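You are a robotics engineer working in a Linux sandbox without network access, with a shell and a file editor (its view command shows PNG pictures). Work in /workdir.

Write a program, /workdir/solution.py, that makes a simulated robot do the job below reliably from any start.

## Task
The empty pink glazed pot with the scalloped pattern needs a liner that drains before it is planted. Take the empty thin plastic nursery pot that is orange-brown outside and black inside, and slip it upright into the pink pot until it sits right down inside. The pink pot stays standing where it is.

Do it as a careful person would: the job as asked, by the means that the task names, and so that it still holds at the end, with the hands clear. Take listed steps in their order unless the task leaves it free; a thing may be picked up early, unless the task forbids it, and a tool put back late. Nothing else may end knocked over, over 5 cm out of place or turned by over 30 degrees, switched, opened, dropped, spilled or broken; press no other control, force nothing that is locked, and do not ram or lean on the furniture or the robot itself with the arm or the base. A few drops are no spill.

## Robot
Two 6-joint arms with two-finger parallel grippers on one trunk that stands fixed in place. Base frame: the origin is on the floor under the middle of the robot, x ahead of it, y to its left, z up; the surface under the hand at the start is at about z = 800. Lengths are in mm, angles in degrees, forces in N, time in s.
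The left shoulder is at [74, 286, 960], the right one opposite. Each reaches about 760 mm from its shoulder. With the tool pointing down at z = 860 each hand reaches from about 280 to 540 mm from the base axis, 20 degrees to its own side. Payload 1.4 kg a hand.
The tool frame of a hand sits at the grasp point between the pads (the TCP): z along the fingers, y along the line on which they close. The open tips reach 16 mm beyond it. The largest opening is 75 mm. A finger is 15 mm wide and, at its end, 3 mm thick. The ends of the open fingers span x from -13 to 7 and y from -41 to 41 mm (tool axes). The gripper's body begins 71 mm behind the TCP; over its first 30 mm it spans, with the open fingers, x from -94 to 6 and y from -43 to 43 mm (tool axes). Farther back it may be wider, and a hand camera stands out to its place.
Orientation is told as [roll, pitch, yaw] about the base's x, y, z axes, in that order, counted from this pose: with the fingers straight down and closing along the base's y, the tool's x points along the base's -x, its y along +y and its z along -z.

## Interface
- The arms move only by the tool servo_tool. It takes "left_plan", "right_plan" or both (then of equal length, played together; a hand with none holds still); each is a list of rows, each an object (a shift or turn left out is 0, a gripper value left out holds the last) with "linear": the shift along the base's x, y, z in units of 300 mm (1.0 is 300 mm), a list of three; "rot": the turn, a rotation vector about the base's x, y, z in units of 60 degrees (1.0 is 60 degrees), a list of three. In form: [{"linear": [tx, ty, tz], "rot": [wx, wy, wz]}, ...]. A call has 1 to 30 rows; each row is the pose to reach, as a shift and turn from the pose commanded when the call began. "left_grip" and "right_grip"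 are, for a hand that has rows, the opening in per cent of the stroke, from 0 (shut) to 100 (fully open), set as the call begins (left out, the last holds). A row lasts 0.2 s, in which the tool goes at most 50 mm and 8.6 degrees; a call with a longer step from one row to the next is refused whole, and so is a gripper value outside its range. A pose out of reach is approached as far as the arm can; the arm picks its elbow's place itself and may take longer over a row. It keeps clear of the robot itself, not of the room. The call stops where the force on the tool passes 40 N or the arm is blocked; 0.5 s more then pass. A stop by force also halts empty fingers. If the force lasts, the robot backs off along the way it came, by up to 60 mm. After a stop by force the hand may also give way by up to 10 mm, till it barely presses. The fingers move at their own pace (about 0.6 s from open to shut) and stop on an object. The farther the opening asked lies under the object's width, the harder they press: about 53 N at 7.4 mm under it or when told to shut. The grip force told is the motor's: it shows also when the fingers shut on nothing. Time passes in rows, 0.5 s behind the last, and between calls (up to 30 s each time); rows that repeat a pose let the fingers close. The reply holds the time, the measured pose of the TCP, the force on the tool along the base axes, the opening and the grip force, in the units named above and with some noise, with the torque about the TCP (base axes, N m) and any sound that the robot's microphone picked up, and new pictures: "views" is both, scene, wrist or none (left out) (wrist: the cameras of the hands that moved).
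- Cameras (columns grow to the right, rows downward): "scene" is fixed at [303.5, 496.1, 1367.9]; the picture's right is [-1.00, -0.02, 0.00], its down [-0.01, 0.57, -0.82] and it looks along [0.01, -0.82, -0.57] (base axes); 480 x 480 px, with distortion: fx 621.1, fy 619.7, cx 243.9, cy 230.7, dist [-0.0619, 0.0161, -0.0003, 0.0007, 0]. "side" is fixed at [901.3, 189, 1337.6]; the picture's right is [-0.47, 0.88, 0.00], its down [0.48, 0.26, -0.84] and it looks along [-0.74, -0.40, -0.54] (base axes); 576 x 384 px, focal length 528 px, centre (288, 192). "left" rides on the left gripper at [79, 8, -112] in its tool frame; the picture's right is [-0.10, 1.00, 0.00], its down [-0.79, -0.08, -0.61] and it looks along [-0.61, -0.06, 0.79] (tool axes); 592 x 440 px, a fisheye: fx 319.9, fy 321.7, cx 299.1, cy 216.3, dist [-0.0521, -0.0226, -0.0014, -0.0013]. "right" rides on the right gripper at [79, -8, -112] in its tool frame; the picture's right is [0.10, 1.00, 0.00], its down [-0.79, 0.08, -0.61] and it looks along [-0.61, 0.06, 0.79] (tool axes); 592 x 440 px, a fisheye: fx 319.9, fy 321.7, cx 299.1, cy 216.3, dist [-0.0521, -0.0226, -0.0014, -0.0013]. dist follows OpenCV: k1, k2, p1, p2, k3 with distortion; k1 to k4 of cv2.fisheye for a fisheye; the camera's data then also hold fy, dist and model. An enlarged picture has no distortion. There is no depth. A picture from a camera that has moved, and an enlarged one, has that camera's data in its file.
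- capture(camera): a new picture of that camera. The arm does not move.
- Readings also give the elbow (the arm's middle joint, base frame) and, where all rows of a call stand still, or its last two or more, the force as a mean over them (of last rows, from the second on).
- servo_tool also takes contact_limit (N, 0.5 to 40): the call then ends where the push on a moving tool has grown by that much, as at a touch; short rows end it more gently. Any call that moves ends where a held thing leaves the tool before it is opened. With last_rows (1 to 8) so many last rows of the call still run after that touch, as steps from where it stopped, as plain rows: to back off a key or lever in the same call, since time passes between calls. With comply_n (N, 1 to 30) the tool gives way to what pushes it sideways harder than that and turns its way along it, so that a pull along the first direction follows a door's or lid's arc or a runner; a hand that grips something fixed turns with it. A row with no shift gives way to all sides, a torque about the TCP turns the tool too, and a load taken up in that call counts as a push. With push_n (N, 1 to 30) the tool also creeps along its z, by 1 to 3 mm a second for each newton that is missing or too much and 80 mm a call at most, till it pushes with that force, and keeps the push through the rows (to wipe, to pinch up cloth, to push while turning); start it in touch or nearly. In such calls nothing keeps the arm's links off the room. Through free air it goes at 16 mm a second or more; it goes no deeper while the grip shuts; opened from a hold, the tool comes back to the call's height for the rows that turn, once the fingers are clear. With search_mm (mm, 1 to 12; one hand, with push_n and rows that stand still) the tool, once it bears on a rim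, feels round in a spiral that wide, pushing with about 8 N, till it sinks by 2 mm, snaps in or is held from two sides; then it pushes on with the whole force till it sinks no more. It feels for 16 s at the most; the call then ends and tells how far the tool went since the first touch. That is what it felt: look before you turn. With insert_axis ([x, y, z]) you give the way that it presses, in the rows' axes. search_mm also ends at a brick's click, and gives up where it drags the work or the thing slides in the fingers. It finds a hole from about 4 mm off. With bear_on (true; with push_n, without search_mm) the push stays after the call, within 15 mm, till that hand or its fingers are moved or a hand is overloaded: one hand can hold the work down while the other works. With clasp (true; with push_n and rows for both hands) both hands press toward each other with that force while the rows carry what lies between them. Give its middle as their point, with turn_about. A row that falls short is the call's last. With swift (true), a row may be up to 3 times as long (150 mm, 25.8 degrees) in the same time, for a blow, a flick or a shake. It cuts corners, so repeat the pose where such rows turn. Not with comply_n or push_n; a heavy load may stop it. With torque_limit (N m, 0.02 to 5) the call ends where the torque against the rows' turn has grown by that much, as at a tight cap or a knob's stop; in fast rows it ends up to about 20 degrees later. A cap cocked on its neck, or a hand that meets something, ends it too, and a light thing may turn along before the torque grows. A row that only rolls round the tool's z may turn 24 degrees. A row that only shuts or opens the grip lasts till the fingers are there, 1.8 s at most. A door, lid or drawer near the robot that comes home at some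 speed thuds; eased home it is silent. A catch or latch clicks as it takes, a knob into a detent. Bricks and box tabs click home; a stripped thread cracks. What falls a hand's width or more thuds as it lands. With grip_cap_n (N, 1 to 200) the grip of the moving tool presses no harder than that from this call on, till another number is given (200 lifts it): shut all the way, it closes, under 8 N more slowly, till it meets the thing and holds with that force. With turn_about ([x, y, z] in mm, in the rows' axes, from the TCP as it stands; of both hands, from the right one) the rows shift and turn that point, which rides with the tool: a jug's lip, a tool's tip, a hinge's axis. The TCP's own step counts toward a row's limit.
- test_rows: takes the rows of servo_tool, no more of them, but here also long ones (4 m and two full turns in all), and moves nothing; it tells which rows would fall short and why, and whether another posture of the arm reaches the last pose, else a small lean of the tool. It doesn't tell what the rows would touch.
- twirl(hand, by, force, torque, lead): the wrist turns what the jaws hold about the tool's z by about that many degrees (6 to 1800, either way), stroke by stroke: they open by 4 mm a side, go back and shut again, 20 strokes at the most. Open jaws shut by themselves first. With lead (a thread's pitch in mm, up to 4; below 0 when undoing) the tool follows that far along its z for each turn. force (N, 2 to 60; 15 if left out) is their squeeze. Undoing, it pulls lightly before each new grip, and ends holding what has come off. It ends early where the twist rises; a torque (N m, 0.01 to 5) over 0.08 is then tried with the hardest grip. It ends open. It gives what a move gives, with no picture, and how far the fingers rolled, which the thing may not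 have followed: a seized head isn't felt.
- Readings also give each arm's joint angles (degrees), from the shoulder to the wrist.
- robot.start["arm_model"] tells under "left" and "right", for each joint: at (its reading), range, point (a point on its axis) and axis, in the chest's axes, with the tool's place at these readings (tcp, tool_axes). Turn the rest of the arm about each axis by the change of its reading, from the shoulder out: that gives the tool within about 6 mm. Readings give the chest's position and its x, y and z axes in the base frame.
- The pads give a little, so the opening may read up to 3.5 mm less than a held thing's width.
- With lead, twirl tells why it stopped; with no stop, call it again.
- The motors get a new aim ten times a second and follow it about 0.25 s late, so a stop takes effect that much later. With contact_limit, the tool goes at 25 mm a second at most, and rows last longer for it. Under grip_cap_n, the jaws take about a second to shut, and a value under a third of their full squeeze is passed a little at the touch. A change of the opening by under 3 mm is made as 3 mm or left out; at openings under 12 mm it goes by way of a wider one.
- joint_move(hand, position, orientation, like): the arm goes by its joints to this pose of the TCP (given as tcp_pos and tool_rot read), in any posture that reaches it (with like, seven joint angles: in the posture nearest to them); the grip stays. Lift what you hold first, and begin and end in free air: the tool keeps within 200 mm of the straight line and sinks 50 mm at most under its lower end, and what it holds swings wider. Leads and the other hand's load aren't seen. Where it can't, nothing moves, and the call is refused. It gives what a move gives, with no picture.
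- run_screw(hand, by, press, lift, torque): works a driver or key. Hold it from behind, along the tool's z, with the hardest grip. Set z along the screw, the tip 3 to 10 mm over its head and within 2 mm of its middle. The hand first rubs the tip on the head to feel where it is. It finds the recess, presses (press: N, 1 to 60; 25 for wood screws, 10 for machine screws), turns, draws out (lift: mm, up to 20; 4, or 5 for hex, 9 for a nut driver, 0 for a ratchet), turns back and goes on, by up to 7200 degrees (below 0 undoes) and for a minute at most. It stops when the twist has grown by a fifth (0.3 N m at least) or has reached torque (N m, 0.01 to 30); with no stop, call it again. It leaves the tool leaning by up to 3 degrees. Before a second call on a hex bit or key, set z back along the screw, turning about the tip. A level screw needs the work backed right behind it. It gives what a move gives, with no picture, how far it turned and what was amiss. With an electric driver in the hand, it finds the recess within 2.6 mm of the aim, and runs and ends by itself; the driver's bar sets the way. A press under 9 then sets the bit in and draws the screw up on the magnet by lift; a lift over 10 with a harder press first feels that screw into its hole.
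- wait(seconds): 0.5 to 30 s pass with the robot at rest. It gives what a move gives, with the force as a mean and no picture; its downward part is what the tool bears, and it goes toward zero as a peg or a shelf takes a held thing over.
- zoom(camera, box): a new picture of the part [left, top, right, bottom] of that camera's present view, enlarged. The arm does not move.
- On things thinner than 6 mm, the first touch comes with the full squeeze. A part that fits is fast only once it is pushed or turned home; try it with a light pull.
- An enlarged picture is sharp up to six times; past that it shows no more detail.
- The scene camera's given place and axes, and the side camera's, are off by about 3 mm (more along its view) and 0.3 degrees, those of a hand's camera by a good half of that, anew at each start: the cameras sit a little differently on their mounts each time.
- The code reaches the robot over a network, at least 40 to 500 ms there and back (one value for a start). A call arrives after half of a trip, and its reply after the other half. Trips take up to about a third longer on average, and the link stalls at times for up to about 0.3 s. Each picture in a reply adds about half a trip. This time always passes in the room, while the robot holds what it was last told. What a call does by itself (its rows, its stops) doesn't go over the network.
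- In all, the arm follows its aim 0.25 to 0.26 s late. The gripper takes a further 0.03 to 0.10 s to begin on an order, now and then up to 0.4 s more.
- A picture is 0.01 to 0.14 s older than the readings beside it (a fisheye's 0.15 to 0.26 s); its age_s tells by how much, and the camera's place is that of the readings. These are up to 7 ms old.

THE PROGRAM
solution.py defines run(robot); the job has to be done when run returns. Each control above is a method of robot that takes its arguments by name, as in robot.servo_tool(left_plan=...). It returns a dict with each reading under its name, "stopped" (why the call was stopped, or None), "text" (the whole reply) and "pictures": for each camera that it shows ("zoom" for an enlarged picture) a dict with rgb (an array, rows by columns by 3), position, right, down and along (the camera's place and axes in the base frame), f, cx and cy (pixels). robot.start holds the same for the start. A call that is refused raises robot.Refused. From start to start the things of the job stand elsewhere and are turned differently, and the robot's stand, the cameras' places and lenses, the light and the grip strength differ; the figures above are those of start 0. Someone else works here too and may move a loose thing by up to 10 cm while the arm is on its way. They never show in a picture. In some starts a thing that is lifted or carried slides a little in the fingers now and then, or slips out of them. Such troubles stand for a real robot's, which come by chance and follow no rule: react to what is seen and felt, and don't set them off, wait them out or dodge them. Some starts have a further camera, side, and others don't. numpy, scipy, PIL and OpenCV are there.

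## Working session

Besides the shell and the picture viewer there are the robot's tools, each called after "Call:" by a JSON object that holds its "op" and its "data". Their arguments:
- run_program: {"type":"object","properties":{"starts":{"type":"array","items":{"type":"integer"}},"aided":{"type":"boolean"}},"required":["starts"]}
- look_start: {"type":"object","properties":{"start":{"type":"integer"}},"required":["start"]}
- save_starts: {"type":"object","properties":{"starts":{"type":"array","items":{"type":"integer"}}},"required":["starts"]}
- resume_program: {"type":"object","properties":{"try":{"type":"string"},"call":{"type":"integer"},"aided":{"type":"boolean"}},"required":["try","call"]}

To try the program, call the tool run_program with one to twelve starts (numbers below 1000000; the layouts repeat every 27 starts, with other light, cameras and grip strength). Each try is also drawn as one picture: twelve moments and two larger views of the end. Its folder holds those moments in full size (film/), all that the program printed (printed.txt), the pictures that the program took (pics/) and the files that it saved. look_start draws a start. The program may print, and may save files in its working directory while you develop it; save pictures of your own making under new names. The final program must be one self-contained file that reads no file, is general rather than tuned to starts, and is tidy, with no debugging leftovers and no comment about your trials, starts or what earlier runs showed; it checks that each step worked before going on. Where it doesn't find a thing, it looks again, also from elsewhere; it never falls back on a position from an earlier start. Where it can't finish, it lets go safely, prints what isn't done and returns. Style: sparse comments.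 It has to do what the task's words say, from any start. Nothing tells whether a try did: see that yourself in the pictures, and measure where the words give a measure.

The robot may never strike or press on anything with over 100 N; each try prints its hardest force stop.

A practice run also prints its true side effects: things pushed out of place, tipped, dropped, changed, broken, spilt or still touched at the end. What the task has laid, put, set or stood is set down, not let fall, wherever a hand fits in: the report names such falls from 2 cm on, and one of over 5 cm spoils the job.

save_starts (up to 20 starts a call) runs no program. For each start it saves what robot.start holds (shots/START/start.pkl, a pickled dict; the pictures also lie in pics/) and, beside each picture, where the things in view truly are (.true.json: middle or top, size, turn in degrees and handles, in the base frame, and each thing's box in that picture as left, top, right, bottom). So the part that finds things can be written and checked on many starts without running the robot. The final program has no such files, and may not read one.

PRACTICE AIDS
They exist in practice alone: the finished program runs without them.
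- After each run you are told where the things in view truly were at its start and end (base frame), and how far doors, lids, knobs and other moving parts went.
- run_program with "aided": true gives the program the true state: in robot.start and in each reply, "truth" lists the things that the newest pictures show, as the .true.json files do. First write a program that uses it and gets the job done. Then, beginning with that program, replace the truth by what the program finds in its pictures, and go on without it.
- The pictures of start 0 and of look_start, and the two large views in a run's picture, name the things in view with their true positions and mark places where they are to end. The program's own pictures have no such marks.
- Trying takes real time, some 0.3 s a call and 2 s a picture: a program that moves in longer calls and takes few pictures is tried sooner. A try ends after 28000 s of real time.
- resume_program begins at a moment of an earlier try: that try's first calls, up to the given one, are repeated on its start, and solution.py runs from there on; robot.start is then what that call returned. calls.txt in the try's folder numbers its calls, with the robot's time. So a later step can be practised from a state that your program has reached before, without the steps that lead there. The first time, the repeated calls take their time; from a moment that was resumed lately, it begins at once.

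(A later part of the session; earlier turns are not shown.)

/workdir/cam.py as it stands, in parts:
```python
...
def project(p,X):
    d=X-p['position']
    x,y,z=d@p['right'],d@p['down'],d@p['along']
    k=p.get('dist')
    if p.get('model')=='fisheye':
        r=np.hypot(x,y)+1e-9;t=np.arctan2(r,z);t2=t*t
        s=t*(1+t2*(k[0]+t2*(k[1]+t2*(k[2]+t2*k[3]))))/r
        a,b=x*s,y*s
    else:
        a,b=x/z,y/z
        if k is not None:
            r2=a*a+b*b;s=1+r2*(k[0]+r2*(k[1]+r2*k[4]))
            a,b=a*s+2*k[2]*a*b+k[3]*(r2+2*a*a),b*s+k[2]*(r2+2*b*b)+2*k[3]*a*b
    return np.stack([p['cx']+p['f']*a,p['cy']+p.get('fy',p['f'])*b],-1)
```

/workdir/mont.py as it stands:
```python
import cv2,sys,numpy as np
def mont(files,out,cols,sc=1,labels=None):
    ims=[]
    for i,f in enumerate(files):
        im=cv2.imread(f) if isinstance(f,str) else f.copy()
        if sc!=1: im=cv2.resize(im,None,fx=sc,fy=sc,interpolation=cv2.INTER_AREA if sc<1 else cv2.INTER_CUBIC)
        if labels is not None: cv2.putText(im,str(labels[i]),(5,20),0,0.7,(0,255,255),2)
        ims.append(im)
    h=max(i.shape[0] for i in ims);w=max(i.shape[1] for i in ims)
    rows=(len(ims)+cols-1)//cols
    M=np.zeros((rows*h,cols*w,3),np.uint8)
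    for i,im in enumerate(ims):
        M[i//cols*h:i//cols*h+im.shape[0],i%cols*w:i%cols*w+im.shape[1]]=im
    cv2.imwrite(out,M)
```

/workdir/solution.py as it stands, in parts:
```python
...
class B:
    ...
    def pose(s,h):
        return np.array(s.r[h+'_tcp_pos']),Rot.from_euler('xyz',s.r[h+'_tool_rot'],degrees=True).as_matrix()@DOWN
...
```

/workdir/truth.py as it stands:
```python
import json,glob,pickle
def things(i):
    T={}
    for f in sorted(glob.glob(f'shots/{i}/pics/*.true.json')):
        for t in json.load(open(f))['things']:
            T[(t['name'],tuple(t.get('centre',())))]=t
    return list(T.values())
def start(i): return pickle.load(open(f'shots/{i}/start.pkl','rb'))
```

View /workdir/v/a.png

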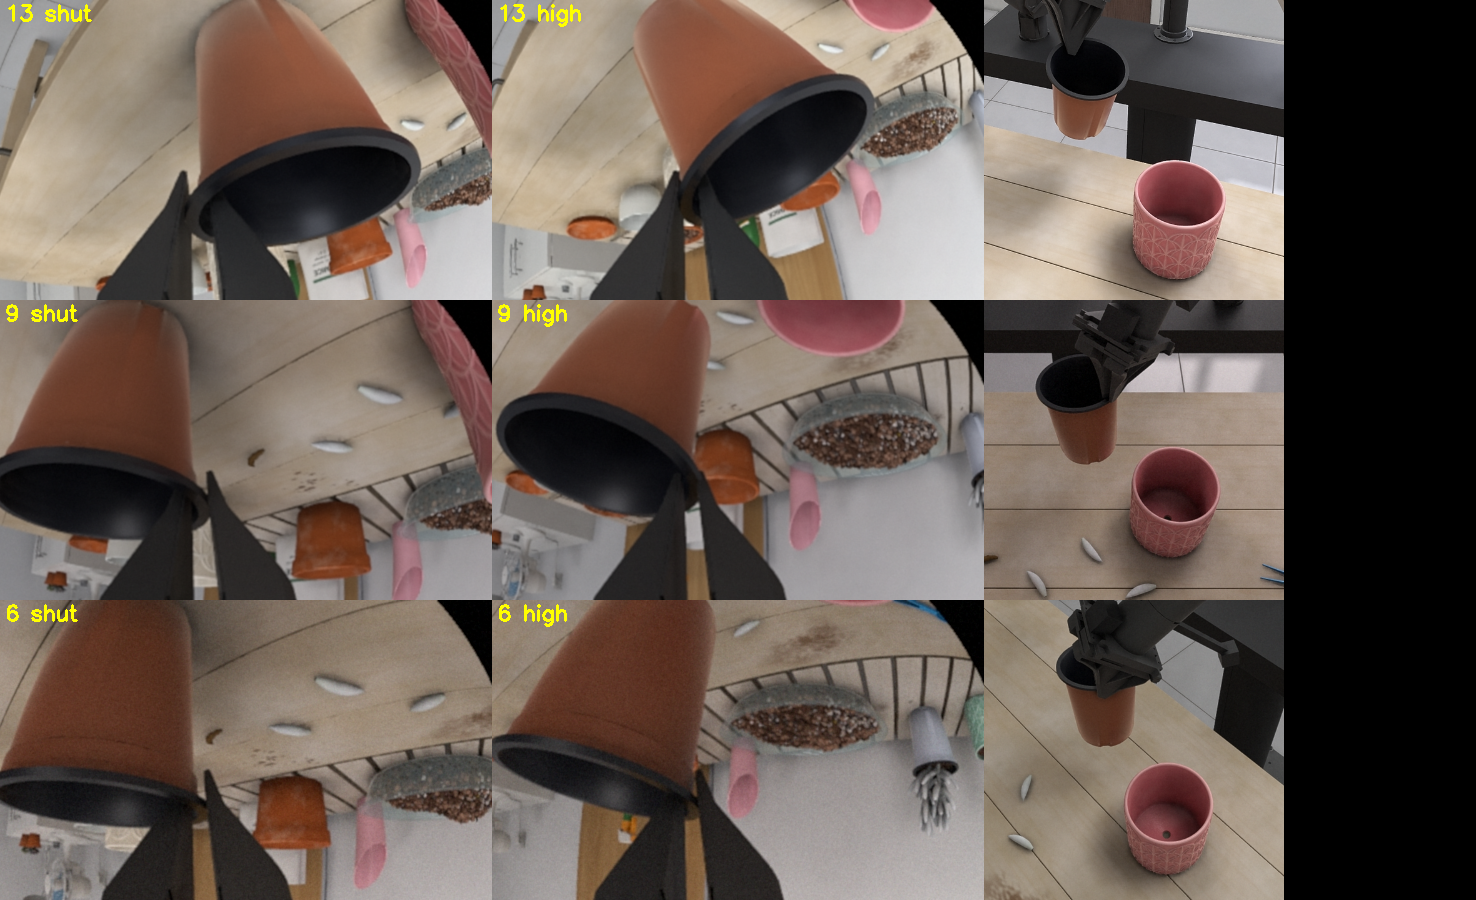

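```bash
cd /workdir; mkdir -p src; cat > src/a_vision.py <<'E'
"""Slips the orange-brown nursery pot (the liner) upright into the pink glazed pot."""
from collections import namedtuple

import cv2
import numpy as np
from scipy.spatial.transform import Rotation

UP = np.array([0.0, 0.0, 1.0])
FLAT = np.array([1.0, 1.0, 0.0])
BENCH = 800.0
HANDS = ("left", "right")

# Radii of the lip, the mouth, the wall's top and its foot; depths below the rim of the lip and the foot.
Shape = namedtuple("Shape", "lip mouth wall foot lip_depth foot_depth height")
SHAPES = {"liner": Shape(55.0, 49.4, 49.5, 37.0, 2.5, 117.0, 119.0),
          "pink": Shape(59.0, 56.0, 59.5, 58.0, 1.0, 106.0, 117.0)}
PINK_FLOOR = 8.0

# A pot's pose: the middle of its rim and the direction in which it is open.
Pot = namedtuple("Pot", "top axis")


def unit(v):
    return v / (np.linalg.norm(v, axis=-1, keepdims=True) + 1e-12)


def dot(a, b):
    return (a * b).sum(-1)


def turn(vector):
    return Rotation.from_rotvec(vector).as_matrix()


def turn_between(R0, R1):
    return Rotation.from_matrix(R1 @ R0.T).as_rotvec()


def angle(a, b):
    return np.degrees(np.arccos(np.clip(dot(a, b), -1, 1)))


def align(a, b):
    """The least rotation that takes direction a to direction b."""
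    across = np.cross(a, b)
    if np.linalg.norm(across) < 1e-6:
        across = np.cross(a, [0.6, 0.8, 0.0])
    return turn(unit(across) * np.radians(angle(a, b)))


def ramp(x, low, high):
    return np.clip((x - low) / (high - low), 0, 1)


def standing(kind, xy):
    return Pot(np.array([xy[0], xy[1], BENCH + SHAPES[kind].height]), UP)


def grid(xs, ys, z):
    return np.stack(np.meshgrid(xs, ys, [z]), -1).reshape(-1, 3)


# ---------------------------------------------------------------- seeing

class Offset:
    """Where a camera truly is, as a shift and a turn about a pivot from where it is told to be."""

    def __init__(self, shift_sd, turn_sd):
        self.value = np.zeros(6)
        self.loosen(shift_sd, turn_sd)

    def loosen(self, shift_sd, turn_sd):
        self.sd = np.repeat([shift_sd, np.radians(turn_sd)], 3)


class View:
    """One picture with its colour classes, which are taken relative to the bench's wood."""

    def __init__(self, name, picture, offset, pivot, wood=None):
        self.name, self.pic, self.offset, self.pivot = name, picture, offset, np.asarray(pivot, float)
        self.rgb = cv2.GaussianBlur(picture["rgb"].astype(np.float32), (0, 0), 0.8)
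        self.wood = self.wood_colour(wood)
        log = np.log((self.rgb + 2) / (self.wood + 2)).astype(np.float32)
        light, red, blue = log[..., 0], log[..., 0] - log[..., 1], log[..., 2] - log[..., 1]
        lit = ramp(light, -1.9, -1.5)
        pink = ramp(red, 0.07, 0.2) * ramp(blue + 0.15 * red, 0.0, 0.06) * lit
        orange = ramp(red, 0.07, 0.17) * ramp(-blue - 0.15 * red, 0.0, 0.05) * lit
        black = ramp(light, -1.45, -1.9)
        dark = ramp(light, -0.45, -0.85) * (1 - np.maximum(pink, orange))
        grey = np.maximum(dark, ramp(blue - red, 0.08, 0.16))
        self.inside = {"pink": pink, "orange": orange, "black": black, "dark": dark}
        # Grey may be an arm in the way, so it counts less against a pot than bare wood does.
        self.votes = {"pink": 2 * pink - 1 + np.maximum(0.8 * grey, 0.7 * orange) * (1 - pink),
                      "orange": 2 * orange - 1 + np.maximum(0.7 * grey, 0.7 * pink) * (1 - orange),
                      "black": np.maximum(2 * black - 1, np.maximum(1.1 * dark, 0.7 * grey) - 1)}

    def wood_colour(self, earlier):
        uv, ok = self.project(grid(np.arange(350, 660, 8), np.arange(-450, 450, 8), BENCH))
        colours = self.rgb[uv[ok, 1].astype(int), uv[ok, 0].astype(int)] + 1
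        if earlier is not None:
            tint = np.log(colours / earlier)
            colours = colours[(np.ptp(tint, axis=1) < 0.12) & (tint[:, 1] > -0.8)]
        if len(colours) < 30:
            return earlier if earlier is not None else np.array([180.0, 167.0, 150.0])
        return np.median(colours[colours[:, 1] >= np.median(colours[:, 1])], axis=0)

    @property
    def eye(self):
        value = self.offset.value
        return self.pivot + value[:3] + turn(value[3:]) @ (self.pic["position"] - self.pivot)

    def told(self, points):
        value = self.offset.value
        return (points - self.pivot - value[:3]) @ turn(value[3:]) + self.pivot

    def project(self, points):
        pic, k = self.pic, self.pic.get("dist")
        d = self.told(points) - pic["position"]
        x, y, z = d @ pic["right"], d @ pic["down"], d @ pic["along"]
        ok = z > 20
        z = np.maximum(z, 20)
        a, b = x / z, y / z
        r2 = a * a + b * b + 1e-12
        if pic.get("model") == "fisheye":
            t = np.arctan(np.sqrt(r2))
            scale = t * np.polyval([k[3], k[2], k[1], k[0], 1], t * t) / np.sqrt(r2)
            a, b, ok = a * scale, b * scale, ok & (t < 1.0)
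        elif k is not None:
            scale = np.polyval([k[4], k[1], k[0], 1], r2)
            a, b = (a * scale + 2 * k[2] * a * b + k[3] * (r2 + 2 * a * a),
                    b * scale + 2 * k[3] * a * b + k[2] * (r2 + 2 * b * b))
            ok &= r2 < 1.5
        u, v = pic["cx"] + pic["f"] * a, pic["cy"] + pic.get("fy", pic["f"]) * b
        height, width = self.rgb.shape[:2]
        return np.stack([u, v], -1), ok & (u > 2) & (u < width - 3) & (v > 2) & (v < height - 3)


def pot_frame(tops, axes, eye):
    toward = eye - tops
    e1 = unit(toward - axes * dot(toward, axes)[..., None])
    return np.stack([e1, np.cross(axes, e1), axes], -2)


def surface(kind):
    """Points on a pot that faces +x, with their normals scaled by area, and which lie in its mouth."""
    s = SHAPES[kind]
    n = np.arange(48)
    disc = np.sqrt((n + 0.5) / 48)[:, None] * np.c_[np.cos(2.4 * n), np.sin(2.4 * n), 0 * n]
    a, t = (g.ravel() for g in np.meshgrid(np.radians(np.linspace(-88, 88, 12)), np.linspace(0.1, 0.95, 7)))
    out = np.c_[np.cos(a), np.sin(a), 0 * a]
    radius = s.wall + (s.foot - s.wall) * t
    points = [disc * s.lip, out * radius[:, None] - np.outer(t * s.foot_depth, UP), disc[1::3] * s.foot - s.height * UP]
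    normals = [np.tile(UP * np.pi * s.lip ** 2 / 48, (48, 1)),
               (out - UP * (s.wall - s.foot) / s.foot_depth) * (radius * np.pi * s.foot_depth / 84)[:, None],
               np.tile(-UP * np.pi * s.foot ** 2 / 16, (16, 1))]
    return np.vstack(points), np.vstack(normals), np.arange(148) < 48


SURFACES = {kind: surface(kind) for kind in SHAPES}


def colour_votes(view, kind, tops, axes):
    """For many poses: the votes of the pixels in the mouth and on the wall, and the two parts' apparent areas."""
    local, normals, mouth = SURFACES[kind]
    eye = view.eye
    frames = pot_frame(tops, np.broadcast_to(axes, tops.shape), eye)
    points = tops[:, None] + local @ frames
    toward = eye - points
    area = np.maximum(dot(normals @ frames, toward), 0) / dot(toward, toward) ** 1.5
    uv, ok = view.project(points)
    u, v = (np.where(ok, uv[..., i] + 0.5, 0).astype(int) for i in (0, 1))
    if kind == "pink":
        votes = view.votes["pink"][v, u]
    else:
        votes = np.where(mouth, view.votes["black"][v, u], view.votes["orange"][v, u])
    votes = votes * ok * area
    return votes @ mouth, votes @ ~mouth, area @ mouth, area @ ~mouth


def likeness(view, kind, tops, axes):
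    """From -1 to 1: how well the colours agree with each pose. A liner needs both its colours."""
    mouth, wall, mouth_area, wall_area = colour_votes(view, kind, tops, axes)
    whole = (mouth + wall) / (mouth_area + wall_area)
    if kind == "pink":
        return whole
    slack = 0.08 * (mouth_area + wall_area)
    return np.minimum(whole, np.minimum((mouth + slack) / (mouth_area + slack), (wall + slack) / (wall_area + slack)) + 0.3)


def coverage(view, kind, pot):
    """A function of many poses near this one: how much of the pot's colours they cover."""
    full = sum(colour_votes(view, kind, pot.top[None], pot.axis[None])[2:])[0]
    return lambda tops, axes: sum(colour_votes(view, kind, tops, axes)[:2]) / full


def moved(pot, steps, pivot):
    turns = turn(steps[..., 3:])
    return Pot(pivot + steps[..., :3] + turns @ (pot.top - pivot), turns @ pot.axis)


def climb(worth, sd, rounds=9, count=220):
    """Cross-entropy search for the shift and turn of the greatest worth, with a mild pull toward none."""
    rng = np.random.default_rng(0)
    mean, cov = np.zeros(6), np.eye(6)
    for _ in range(rounds):
        steps = rng.multivariate_normal(mean, cov, count)
        steps[0] = mean
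        best = steps[np.argsort(0.004 * dot(steps, steps) - worth(steps * sd))[:count // 8]]
        cov = 0.75 * (best - mean).T @ (best - mean) / len(best) + 0.15 * cov
        mean = best.mean(0)
    return mean * sd


def hidden(points, eye, kind, pot, margin):
    """Which points lie behind this pot's wall or lip."""
    s = SHAPES[kind]
    frame = pot_frame(pot.top, pot.axis, eye)
    p, d = (points - pot.top) @ frame.T, unit(eye - points) @ frame.T
    with np.errstate(all="ignore"):
        t = -p[:, 2] / d[:, 2]
        r = np.linalg.norm(p + t[:, None] * d, axis=1)
        behind = (t > 4) & (r > s.mouth - margin) & (r < s.lip + margin)
        slope = (s.wall - s.foot) / s.foot_depth
        r0, dr = s.wall + margin + slope * p[:, 2], slope * d[:, 2]
        a, b = dot(d[:, :2], d[:, :2]) - dr * dr, dot(p[:, :2], d[:, :2]) - r0 * dr
        root = np.sqrt(b * b - a * (dot(p[:, :2], p[:, :2]) - r0 * r0))
        t = np.maximum((root - b) / a, (-root - b) / a)
        h = p[:, 2] + t * d[:, 2]
    return behind | ((t > 4) & (h < -2) & (h > -s.height))


def outline(kind, pot, eye):
    """The pot's edges as seen from eye: (colour inside, points, outward directions, trust) for each."""
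    s = SHAPES[kind]
    frame = pot_frame(pot.top, pot.axis, eye)
    away, _, above = frame @ (eye - pot.top)
    a = np.linspace(-np.pi, np.pi, 72, endpoint=False)
    ring = np.c_[np.cos(a), np.sin(a), 0 * a]
    along = np.cross(UP, ring)
    body = "pink" if kind == "pink" else "orange"
    slope = (s.wall - s.foot) / s.foot_depth
    grazing = (s.wall + slope * above) / max(away, 1e-6)
    near = ring[:, 0] * away > s.lip
    edges = []
    if kind == "liner":
        lower = near == (above > 0)
        keep = near | (above > 0)
        edges.append(("dark", (ring * s.lip - np.outer(lower * s.lip_depth, UP))[keep], along[keep], 1.0))
        if above > 10:
            edges.append(("black", ring * s.mouth, along, 1.0))
    else:
        edges.append((body, (ring * s.lip - s.lip_depth * UP)[~near], along[~near], 1.0))
        edges.append((body, (ring * s.mouth - 0.3 * UP)[near], -along[near], 0.7))
    if abs(grazing) < 0.98:
        depth = np.linspace(8, 0.92 * s.foot_depth, 16)
        for side in (-1, 1):
            out = np.array([grazing, side * np.sqrt(1 - grazing ** 2), 0])
            points = np.outer(s.wall - slope * depth, out) - np.outer(depth, UP)
            edges.append((body, points, np.tile(side * np.sign(1) * unit(UP + slope * out), (16, 1)), 0.5))
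    keep = (ring[:, 0] > grazing + 0.1) if above > -s.height else (ring[:, 0] < grazing - 0.1)
    edges.append((body, (ring * s.foot - s.foot_depth * UP)[keep][::2], along[keep][::2], 0.2))
    result = []
    for colour, points, tangents, trust in edges:
        points = pot.top + points @ frame
        rays = points - eye
        if trust == 0.5 or trust == 0.2:
            normals = unit(np.cross(tangents @ frame, rays))
            normals *= np.sign(dot(normals, points - (pot.top - pot.axis * s.height / 2)))[:, None]
            keep = ~hidden(points + normals * 2, eye, kind, pot, 0.0)
            points, normals = points[keep], normals[keep]
        else:
            normals = unit(np.cross(rays, tangents @ frame)) * (1 if above > 0 else -1)
        result.append((colour, points, normals, trust))
    return result


def find_edges(view, colour, points, normals, reach):
    """Looks across each predicted edge point; gives how far out, in mm, the edge lies, and its clarity."""
    uv, ok = view.project(points)
    J = np.stack([view.project(points + e)[0] - uv for e in np.eye(3)], -1)
    tangent = (J @ unit(np.cross(normals, points - view.eye))[..., None])[..., 0]
    across = unit(np.c_[-tangent[:, 1], tangent[:, 0]])
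    gain = dot(across, (J @ normals[..., None])[..., 0])
    across, gain = across * np.sign(gain)[:, None], np.maximum(np.abs(gain), 0.05)
    half = int(np.clip(reach * np.median(gain), 2, 50)) + 3
    s = np.arange(-half, half + 1)
    lines = (uv[:, None, None] + s[None, None, :, None] * across[:, None, None]
             + np.array([-2, 0, 2])[None, :, None, None] * unit(tangent)[:, None, None])
    lines = lines.reshape(-1, len(s), 2).astype(np.float32)

    def sample(image):
        values = cv2.remap(image, lines, None, cv2.INTER_LINEAR, borderMode=cv2.BORDER_REPLICATE)
        return values.reshape(len(points), 3, len(s), -1).mean(1)

    rgb, inside = sample(view.rgb) / view.wood, sample(view.inside[colour])[..., 0]
    change = rgb[:, 2:] - rgb[:, :-2]
    if colour in ("dark", "black"):
        slope = np.maximum(change.mean(-1), 0)
    else:
        slope = np.linalg.norm(change - 0.7 * change.mean(-1, keepdims=True), axis=-1)
    before = np.maximum(inside[:, :-6], inside[:, 1:-5])
    gate = before * (1 - np.minimum(inside[:, 5:-1], inside[:, 6:]))
    if colour == "black":
        gate = gate * sample(view.inside["dark"])[:, 5:-1, 0]
    mid, left, right = slope[:, 2:-2], slope[:, 1:-3], slope[:, 3:-1]
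    clarity = gate * ramp(mid, 0.012, 0.04) * ((mid >= left) & (mid > right))
    k = np.argmax(clarity * np.sqrt(mid) * np.exp(-(s[3:-3] / half) ** 2), axis=1)
    i = np.arange(len(points))
    fine = 0.5 * (right - left)[i, k] / np.maximum((2 * mid - left - right)[i, k], 1e-6)
    return (s[3:-3][k] + np.clip(fine, -0.5, 0.5)) / gain, clarity[i, k] * ok, gain, ok


def fit(views, pots, spread, reaches=(14, 10, 7, 5, 4, 3, 3)):
    """Fits pots and camera offsets to the edges in all views at once.

    spread holds each pot's prior sd for shift and turn. Gives the pots and, for each pot and
    view, the number of edge points that agree and the number that should have been in view.
    """
    kinds = list(pots)
    prior = np.concatenate([spread[kind] for kind in kinds] + [view.offset.sd for view in views])
    total = np.zeros(len(prior))
    support = {}
    for reach in reaches:
        H, b = np.diag(prior ** -2.0), -total / prior ** 2
        for j, view in enumerate(views):
            eye = view.eye
            for i, kind in enumerate(kinds):
                index = np.r_[6 * i:6 * i + 6, 6 * (len(kinds) + j):6 * (len(kinds) + j) + 6]
                agree = expected = 0
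                for colour, points, normals, trust in outline(kind, pots[kind], eye):
                    keep = np.ones(len(points), bool)
                    for other in kinds:
                        if other != kind:
                            keep &= ~hidden(points, eye, other, pots[other], 1.0)
                    if keep.sum() < 2:
                        continue
                    points, normals = points[keep], normals[keep]
                    gap, clarity, gain, ok = find_edges(view, colour, points, normals, reach)
                    noise = np.hypot(0.6 / gain, 0.4) / trust
                    weight = clarity / (1 + (gap / np.maximum(0.2 * reach, noise)) ** 2) ** 2 / (2 * noise) ** 2
                    A = np.c_[normals, np.cross(points - pots[kind].top, normals),
                              -normals, -np.cross(points - view.pivot, normals)]
                    H[np.ix_(index, index)] += A.T @ (A * weight[:, None])
                    b[index] += A.T @ (weight * gap)
                    if trust >= 0.5:
                        agree += int(((clarity > 0.3) & (np.abs(gap) < np.hypot(1.2 / gain, 1.0))).sum())
                        expected += int(ok.sum())
                support[kind, view.name] = agree, expected
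        step = np.linalg.solve(H, b)
        total += step
        pots = {kind: moved(pots[kind], step[6 * i:6 * i + 6], pots[kind].top) for i, kind in enumerate(kinds)}
        for j, view in enumerate(views):
            view.offset.value = view.offset.value + step[6 * (len(kinds) + j):][:6]
    return pots, support
E
cat > dev.py <<'E'
import pickle,numpy as np,cv2,time
from truth import *
from mont import mont
np.set_printoptions(precision=1,suppress=True,linewidth=170)
def draw(M,view,pots,size=None):
    im=view.pic['rgb'][...,::-1].copy()
    for kind,pot in pots.items():
        for colour,pts,nr,trust in M['outline'](kind,pot,view.eye):
            if len(pts)<2: continue
            gap,cl,gain,ok=M['find_edges'](view,colour,pts,nr,3)
            uv,ok=view.project(pts)
            for u,o,g,c,k in zip(uv,ok,gap,cl,gain):
                if o: cv2.circle(im,(int(round(u[0])),int(round(u[1]))),1,(0,255,0) if c>.3 and abs(g)<np.hypot(1.2/k,1) else (255,128,0),-1)
    if size: im=cv2.resize(im,None,fx=size/im.shape[0],fy=size/im.shape[0],interpolation=cv2.INTER_AREA)
    return im
E
cat > t1.py <<'E'
from dev import *
exec(open('src/a_vision.py').read());M=globals()
STAND=np.array([30,30,.3,.002,.002,.002])
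ims=[];lab=[]
for i in range(40):
    s=start(i);T={t['name']:t for t in things(i)}
    tr=dict(liner=np.array(T['brown nursery pot']['centre'][:2]),pink=np.array(T['glazed pot']['centre'][:2]))
    out=[]
    for cams in(['scene'],['side'],['scene','side']):
        t0=time.time()
        views=[View(c,s['pictures'][c],Offset(3,.3),s['pictures'][c]['position']) for c in cams]
        pots={};sc=[]
        for k in SHAPES:
            G=grid(np.arange(220,700,10),np.arange(-400,460,10),BENCH+SHAPES[k].height)
            L=sum(likeness(v,k,G,UP) for v in views)/len(views)
            j=L.argmax();pots[k]=Pot(G[j],UP)
            far=np.linalg.norm(G-G[j],axis=1)>90
            sc+=['%.2f/%.2f'%(L[j],L[far].max())]
        pots,sup=fit(views,pots,dict(liner=STAND,pink=STAND))
        e=[np.linalg.norm(pots[k].top[:2]-tr[k]) for k in pots]
        out.append('%s e %.1f %.1f %s'%(' '.join(sc),*e,[a for a,b in sup.values()] if len(cams)==1 else ''))
    print(i,' | '.join(out),'%.1fs'%(time.time()-t0))
E
python3 t1.py
```

```text
0 0.49/0.00 0.98/0.40 e 9.9 9.2 [128, 59] | 0.71/0.07 0.96/0.49 e 4.2 2.8 [142, 68] | 0.59/0.00 0.93/0.04 e 7.0 6.1  0.4s
1 0.75/0.01 0.94/0.00 e 8.6 9.0 [113, 60] | 0.63/0.04 0.92/0.04 e 3.6 6.3 [33, 62] | 0.66/0.00 0.89/-0.09 e 4.3 5.6  0.4s
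2 0.76/0.23 0.94/0.23 e 8.4 6.0 [134, 64] | 0.58/0.40 0.93/0.29 e 5.1 3.3 [132, 48] | 0.67/0.20 0.93/0.04 e 3.9 2.7  0.4s
3 0.69/0.21 0.95/0.37 e 5.7 4.1 [156, 66] | 0.70/0.24 0.91/0.24 e 2.0 1.8 [81, 63] | 0.67/0.13 0.93/0.20 e 5.0 3.6  0.4s
4 0.78/-0.02 0.97/0.25 e 3.1 3.3 [113, 59] | 0.71/0.25 0.95/0.15 e 2.9 1.7 [150, 62] | 0.74/-0.07 0.96/0.18 e 1.8 1.2  0.4s
5 0.73/0.11 0.97/0.00 e 3.5 1.7 [137, 60] | 0.71/0.02 0.93/0.10 e 3.3 4.6 [103, 63] | 0.72/0.01 0.92/0.00 e 1.6 1.7  0.4s
6 0.70/0.24 0.98/0.00 e 4.1 4.4 [131, 65] | 0.70/0.32 0.96/0.12 e 4.1 3.8 [113, 62] | 0.70/0.13 0.97/0.00 e 1.8 2.3  0.4s
7 0.68/0.22 0.92/0.19 e 4.8 2.7 [69, 73] | 0.79/0.20 0.93/0.35 e 4.5 3.3 [137, 83] | 0.72/0.15 0.92/0.12 e 3.4 2.6  0.4s
8 0.68/0.23 0.96/0.21 e 8.1 3.9 [144, 65] | 0.73/0.25 0.96/0.21 e 4.9 4.4 [152, 64] | 0.71/0.16 0.96/0.04 e 2.6 1.0  0.4s
9 0.72/0.21 0.98/0.00 e 10.2 9.2 [134, 67] | 0.77/0.34 0.93/0.00 e 9.6 7.4 [94, 64] | 0.71/0.24 0.91/0.00 e 9.0 7.8  0.4s
10 0.70/0.40 0.91/0.00 e 9.6 5.5 [114, 62] | 0.70/0.25 0.99/0.20 e 2.9 1.8 [159, 67] | 0.67/0.19 0.93/-0.16 e 3.3 4.7  0.4s
11 0.70/0.15 0.96/0.25 e 5.4 6.6 [148, 82] | 0.67/0.22 0.98/0.24 e 2.1 2.2 [142, 61] | 0.69/0.09 0.92/0.00 e 1.4 3.0  0.4s
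12 0.80/0.20 0.96/0.50 e 1.3 2.3 [139, 66] | 0.67/0.26 0.96/0.39 e 5.4 1.7 [117, 59] | 0.71/0.07 0.96/0.15 e 0.3 0.7  0.4s
13 0.85/0.19 0.97/0.46 e 1.0 2.1 [137, 65] | 0.81/0.26 0.96/0.28 e 8.3 7.0 [143, 63] | 0.78/0.18 0.96/0.12 e 5.1 4.5  0.4s
14 0.78/0.14 0.98/0.42 e 6.1 5.2 [133, 61] | 0.67/0.14 0.98/0.35 e 8.7 9.3 [112, 65] | 0.72/-0.05 0.97/0.20 e 4.5 5.4  0.4s
15 0.56/-0.02 0.97/0.19 e 7.3 6.0 [94, 64] | 0.73/0.45 0.92/0.00 e 3.4 2.3 [140, 64] | 0.65/-0.03 0.91/0.00 e 4.2 3.4  0.4s
16 0.72/0.03 0.96/0.37 e 6.4 6.4 [158, 66] | 0.80/0.08 0.92/0.00 e 3.5 2.5 [144, 68] | 0.74/0.02 0.94/0.00 e 3.3 3.4  0.4s
17 0.74/0.19 0.96/0.26 e 4.8 3.9 [154, 74] | 0.69/0.02 0.93/0.15 e 3.0 3.3 [102, 63] | 0.69/0.03 0.94/0.06 e 3.4 3.0  0.4s
18 0.73/0.11 0.98/0.30 e 8.7 5.1 [134, 63] | 0.71/0.17 0.96/0.30 e 3.6 4.5 [51, 67] | 0.72/0.01 0.97/0.01 e 5.5 3.7  0.4s
19 0.76/0.21 0.95/0.46 e 6.6 6.4 [151, 65] | 0.66/0.25 0.95/0.21 e 3.4 1.2 [136, 64] | 0.71/0.11 0.95/0.06 e 3.5 3.2  0.4s
20 0.69/0.30 0.91/0.00 e 4.2 2.5 [131, 59] | 0.76/0.22 0.96/0.00 e 7.9 4.0 [135, 63] | 0.67/0.23 0.94/0.00 e 4.1 3.6  0.4s
21 0.76/0.24 0.93/0.24 e 5.2 5.6 [153, 64] | 0.71/0.23 0.98/0.18 e 2.6 1.4 [110, 58] | 0.73/0.13 0.92/0.12 e 3.0 2.0  0.4s
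22 0.70/0.26 0.95/0.00 e 4.9 3.0 [141, 66] | 0.65/0.27 0.98/-0.03 e 8.4 2.1 [68, 62] | 0.66/0.25 0.97/-0.02 e 5.0 3.0  0.4s
23 0.78/0.23 0.99/0.64 e 3.5 2.7 [112, 54] | 0.69/0.00 0.95/0.41 e 1.7 3.8 [121, 61] | 0.70/0.00 0.97/0.34 e 1.4 3.6  0.4s
24 0.73/0.15 0.92/0.35 e 3.9 2.8 [157, 65] | 0.78/0.16 0.91/0.32 e 4.8 2.5 [140, 67] | 0.76/0.09 0.89/0.17 e 2.4 2.1  0.4s
25 0.59/0.00 0.95/0.25 e 4.5 1.0 [89, 71] | 0.84/0.12 0.96/0.52 e 3.2 2.2 [140, 88] | 0.70/0.00 0.96/0.03 e 4.4 3.1  0.4s
26 0.68/0.20 0.94/0.38 e 0.9 4.6 [153, 72] | 0.79/0.22 0.91/0.34 e 5.2 6.6 [150, 72] | 0.73/0.19 0.89/0.20 e 1.3 1.1  0.4s
27 0.68/0.23 0.97/0.23 e 4.9 8.2 [151, 75] | 0.62/0.13 0.94/0.12 e 8.5 3.4 [56, 64] | 0.61/0.16 0.92/0.09 e 4.5 6.9  0.4s
28 0.74/0.00 0.96/0.09 e 1.0 3.9 [153, 74] | 0.62/0.03 0.83/0.27 e 5.1 5.0 [96, 54] | 0.66/0.02 0.88/0.07 e 1.6 2.7  0.4s
29 0.71/0.22 0.95/0.08 e 3.7 1.4 [159, 65] | 0.72/0.27 0.99/0.00 e 6.9 3.8 [76, 61] | 0.71/0.11 0.96/0.00 e 4.3 1.9  0.4s
30 0.66/0.05 0.87/0.10 e 1.4 2.3 [154, 87] | 0.73/0.30 0.95/0.20 e 6.2 5.4 [116, 61] | 0.68/0.15 0.91/-0.10 e 3.2 5.3  0.4s
31 0.72/0.24 0.94/0.00 e 0.6 5.2 [112, 62] | 0.67/0.13 0.97/0.00 e 6.4 7.4 [152, 62] | 0.62/0.14 0.87/-0.08 e 3.4 2.9  0.4s
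32 0.76/0.13 0.96/0.00 e 5.9 5.3 [138, 75] | 0.65/0.02 0.99/0.20 e 6.8 6.1 [110, 61] | 0.70/0.04 0.97/0.00 e 5.8 5.1  0.4s
33 0.72/0.20 0.96/0.09 e 3.6 5.5 [146, 62] | 0.79/0.38 0.99/0.49 e 6.5 6.9 [136, 63] | 0.72/0.07 0.93/0.00 e 2.0 0.9  0.4s
34 0.76/0.20 0.92/0.36 e 3.3 4.4 [141, 83] | 0.72/0.35 0.93/0.00 e 5.3 1.5 [106, 60] | 0.73/0.19 0.93/0.00 e 1.5 1.9  0.4s
35 0.68/0.27 0.94/0.00 e 8.3 7.9 [112, 45] | 0.70/0.26 0.98/0.22 e 7.1 6.2 [112, 64] | 0.61/0.10 0.87/-0.08 e 5.9 4.0  0.4s
36 0.72/0.20 0.93/0.00 e 1.5 2.8 [130, 64] | 0.69/0.24 0.99/0.10 e 6.1 1.6 [88, 62] | 0.69/0.20 0.96/0.00 e 1.2 2.7  0.4s
37 0.70/0.23 0.94/0.23 e 9.9 1.6 [55, 81] | 0.79/0.21 0.90/0.34 e 2.6 3.9 [145, 83] | 0.73/0.14 0.92/0.09 e 0.9 2.0  0.4s
38 0.69/0.24 0.93/0.12 e 1.4 6.7 [110, 59] | 0.71/0.17 0.95/0.19 e 4.7 3.1 [142, 74] | 0.70/0.17 0.93/-0.08 e 0.9 1.8  0.4s
39 0.79/0.23 0.97/0.35 e 3.1 5.1 [159, 65] | 0.73/0.36 0.78/0.31 e 3.5 2.3 [135, 49] | 0.76/0.18 0.87/0.07 e 2.9 4.1  0.4s
```

```bash
cd /workdir; cat > t2.py <<'E'
from dev import *
exec(open('src/a_vision.py').read());M=globals()
STAND=np.array([30,30,.3,.002,.002,.002])
ims=[];lab=[]
for i,c in((1,'side'),(18,'side'),(27,'side'),(37,'scene'),(7,'scene'),(8,'scene')):
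    s=start(i)
    views=[View(c,s['pictures'][c],Offset(3,.3),s['pictures'][c]['position'])]
    pots={}
    for k in SHAPES:
        G=grid(np.arange(220,700,10),np.arange(-400,460,10),BENCH+SHAPES[k].height)
        L=sum(likeness(v,k,G,UP) for v in views)/len(views)
        pots[k]=Pot(G[L.argmax()],UP)
    p0=pots['liner'].top
    pots,sup=fit(views,pots,dict(liner=STAND,pink=STAND))
    print(i,p0,pots['liner'].top,views[0].offset.value,sup)
    im=draw(M,views[0],pots);u=views[0].project(pots['liner'].top-UP*40)[0].astype(int)
    ims.append(cv2.resize(cv2.getRectSubPix(im,(140,140),(int(u[0]),int(u[1]))),None,fx=3,fy=3,interpolation=cv2.INTER_NEAREST))
mont(ims,'v/a.png',3)
E
python3 t2.py
```

```text
1 [410. -40. 919.] [409.9 -38.9 919. ] [ 0.  -0.1  1.3  0.   0.  -0. ] {('liner', 'side'): (33, 164), ('pink', 'side'): (62, 104)}
18 [410. -50. 919.] [409.1 -51.  919. ] [-0.  -0.  -0.5  0.   0.   0. ] {('liner', 'side'): (51, 172), ('pink', 'side'): (67, 104)}
27 [ 470. -160.  919.] [ 466.9 -158.4  919. ] [ 0.  -0.1  0.4  0.   0.   0. ] {('liner', 'side'): (56, 168), ('pink', 'side'): (64, 104)}
37 [440. -60. 919.] [440.7 -60.3 919. ] [-0.  -0.   0.5 -0.   0.  -0. ] {('liner', 'scene'): (55, 170), ('pink', 'scene'): (81, 104)}
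7 [440. -50. 919.] [437.3 -50.2 919. ] [ 0.  -0.   0.5 -0.   0.   0. ] {('liner', 'scene'): (69, 172), ('pink', 'scene'): (73, 104)}
8 [450. -70. 919.] [449.  -73.4 919. ] [ 0.   0.1  1.7 -0.   0.  -0. ] {('liner', 'scene'): (144, 170), ('pink', 'scene'): (65, 104)}
```

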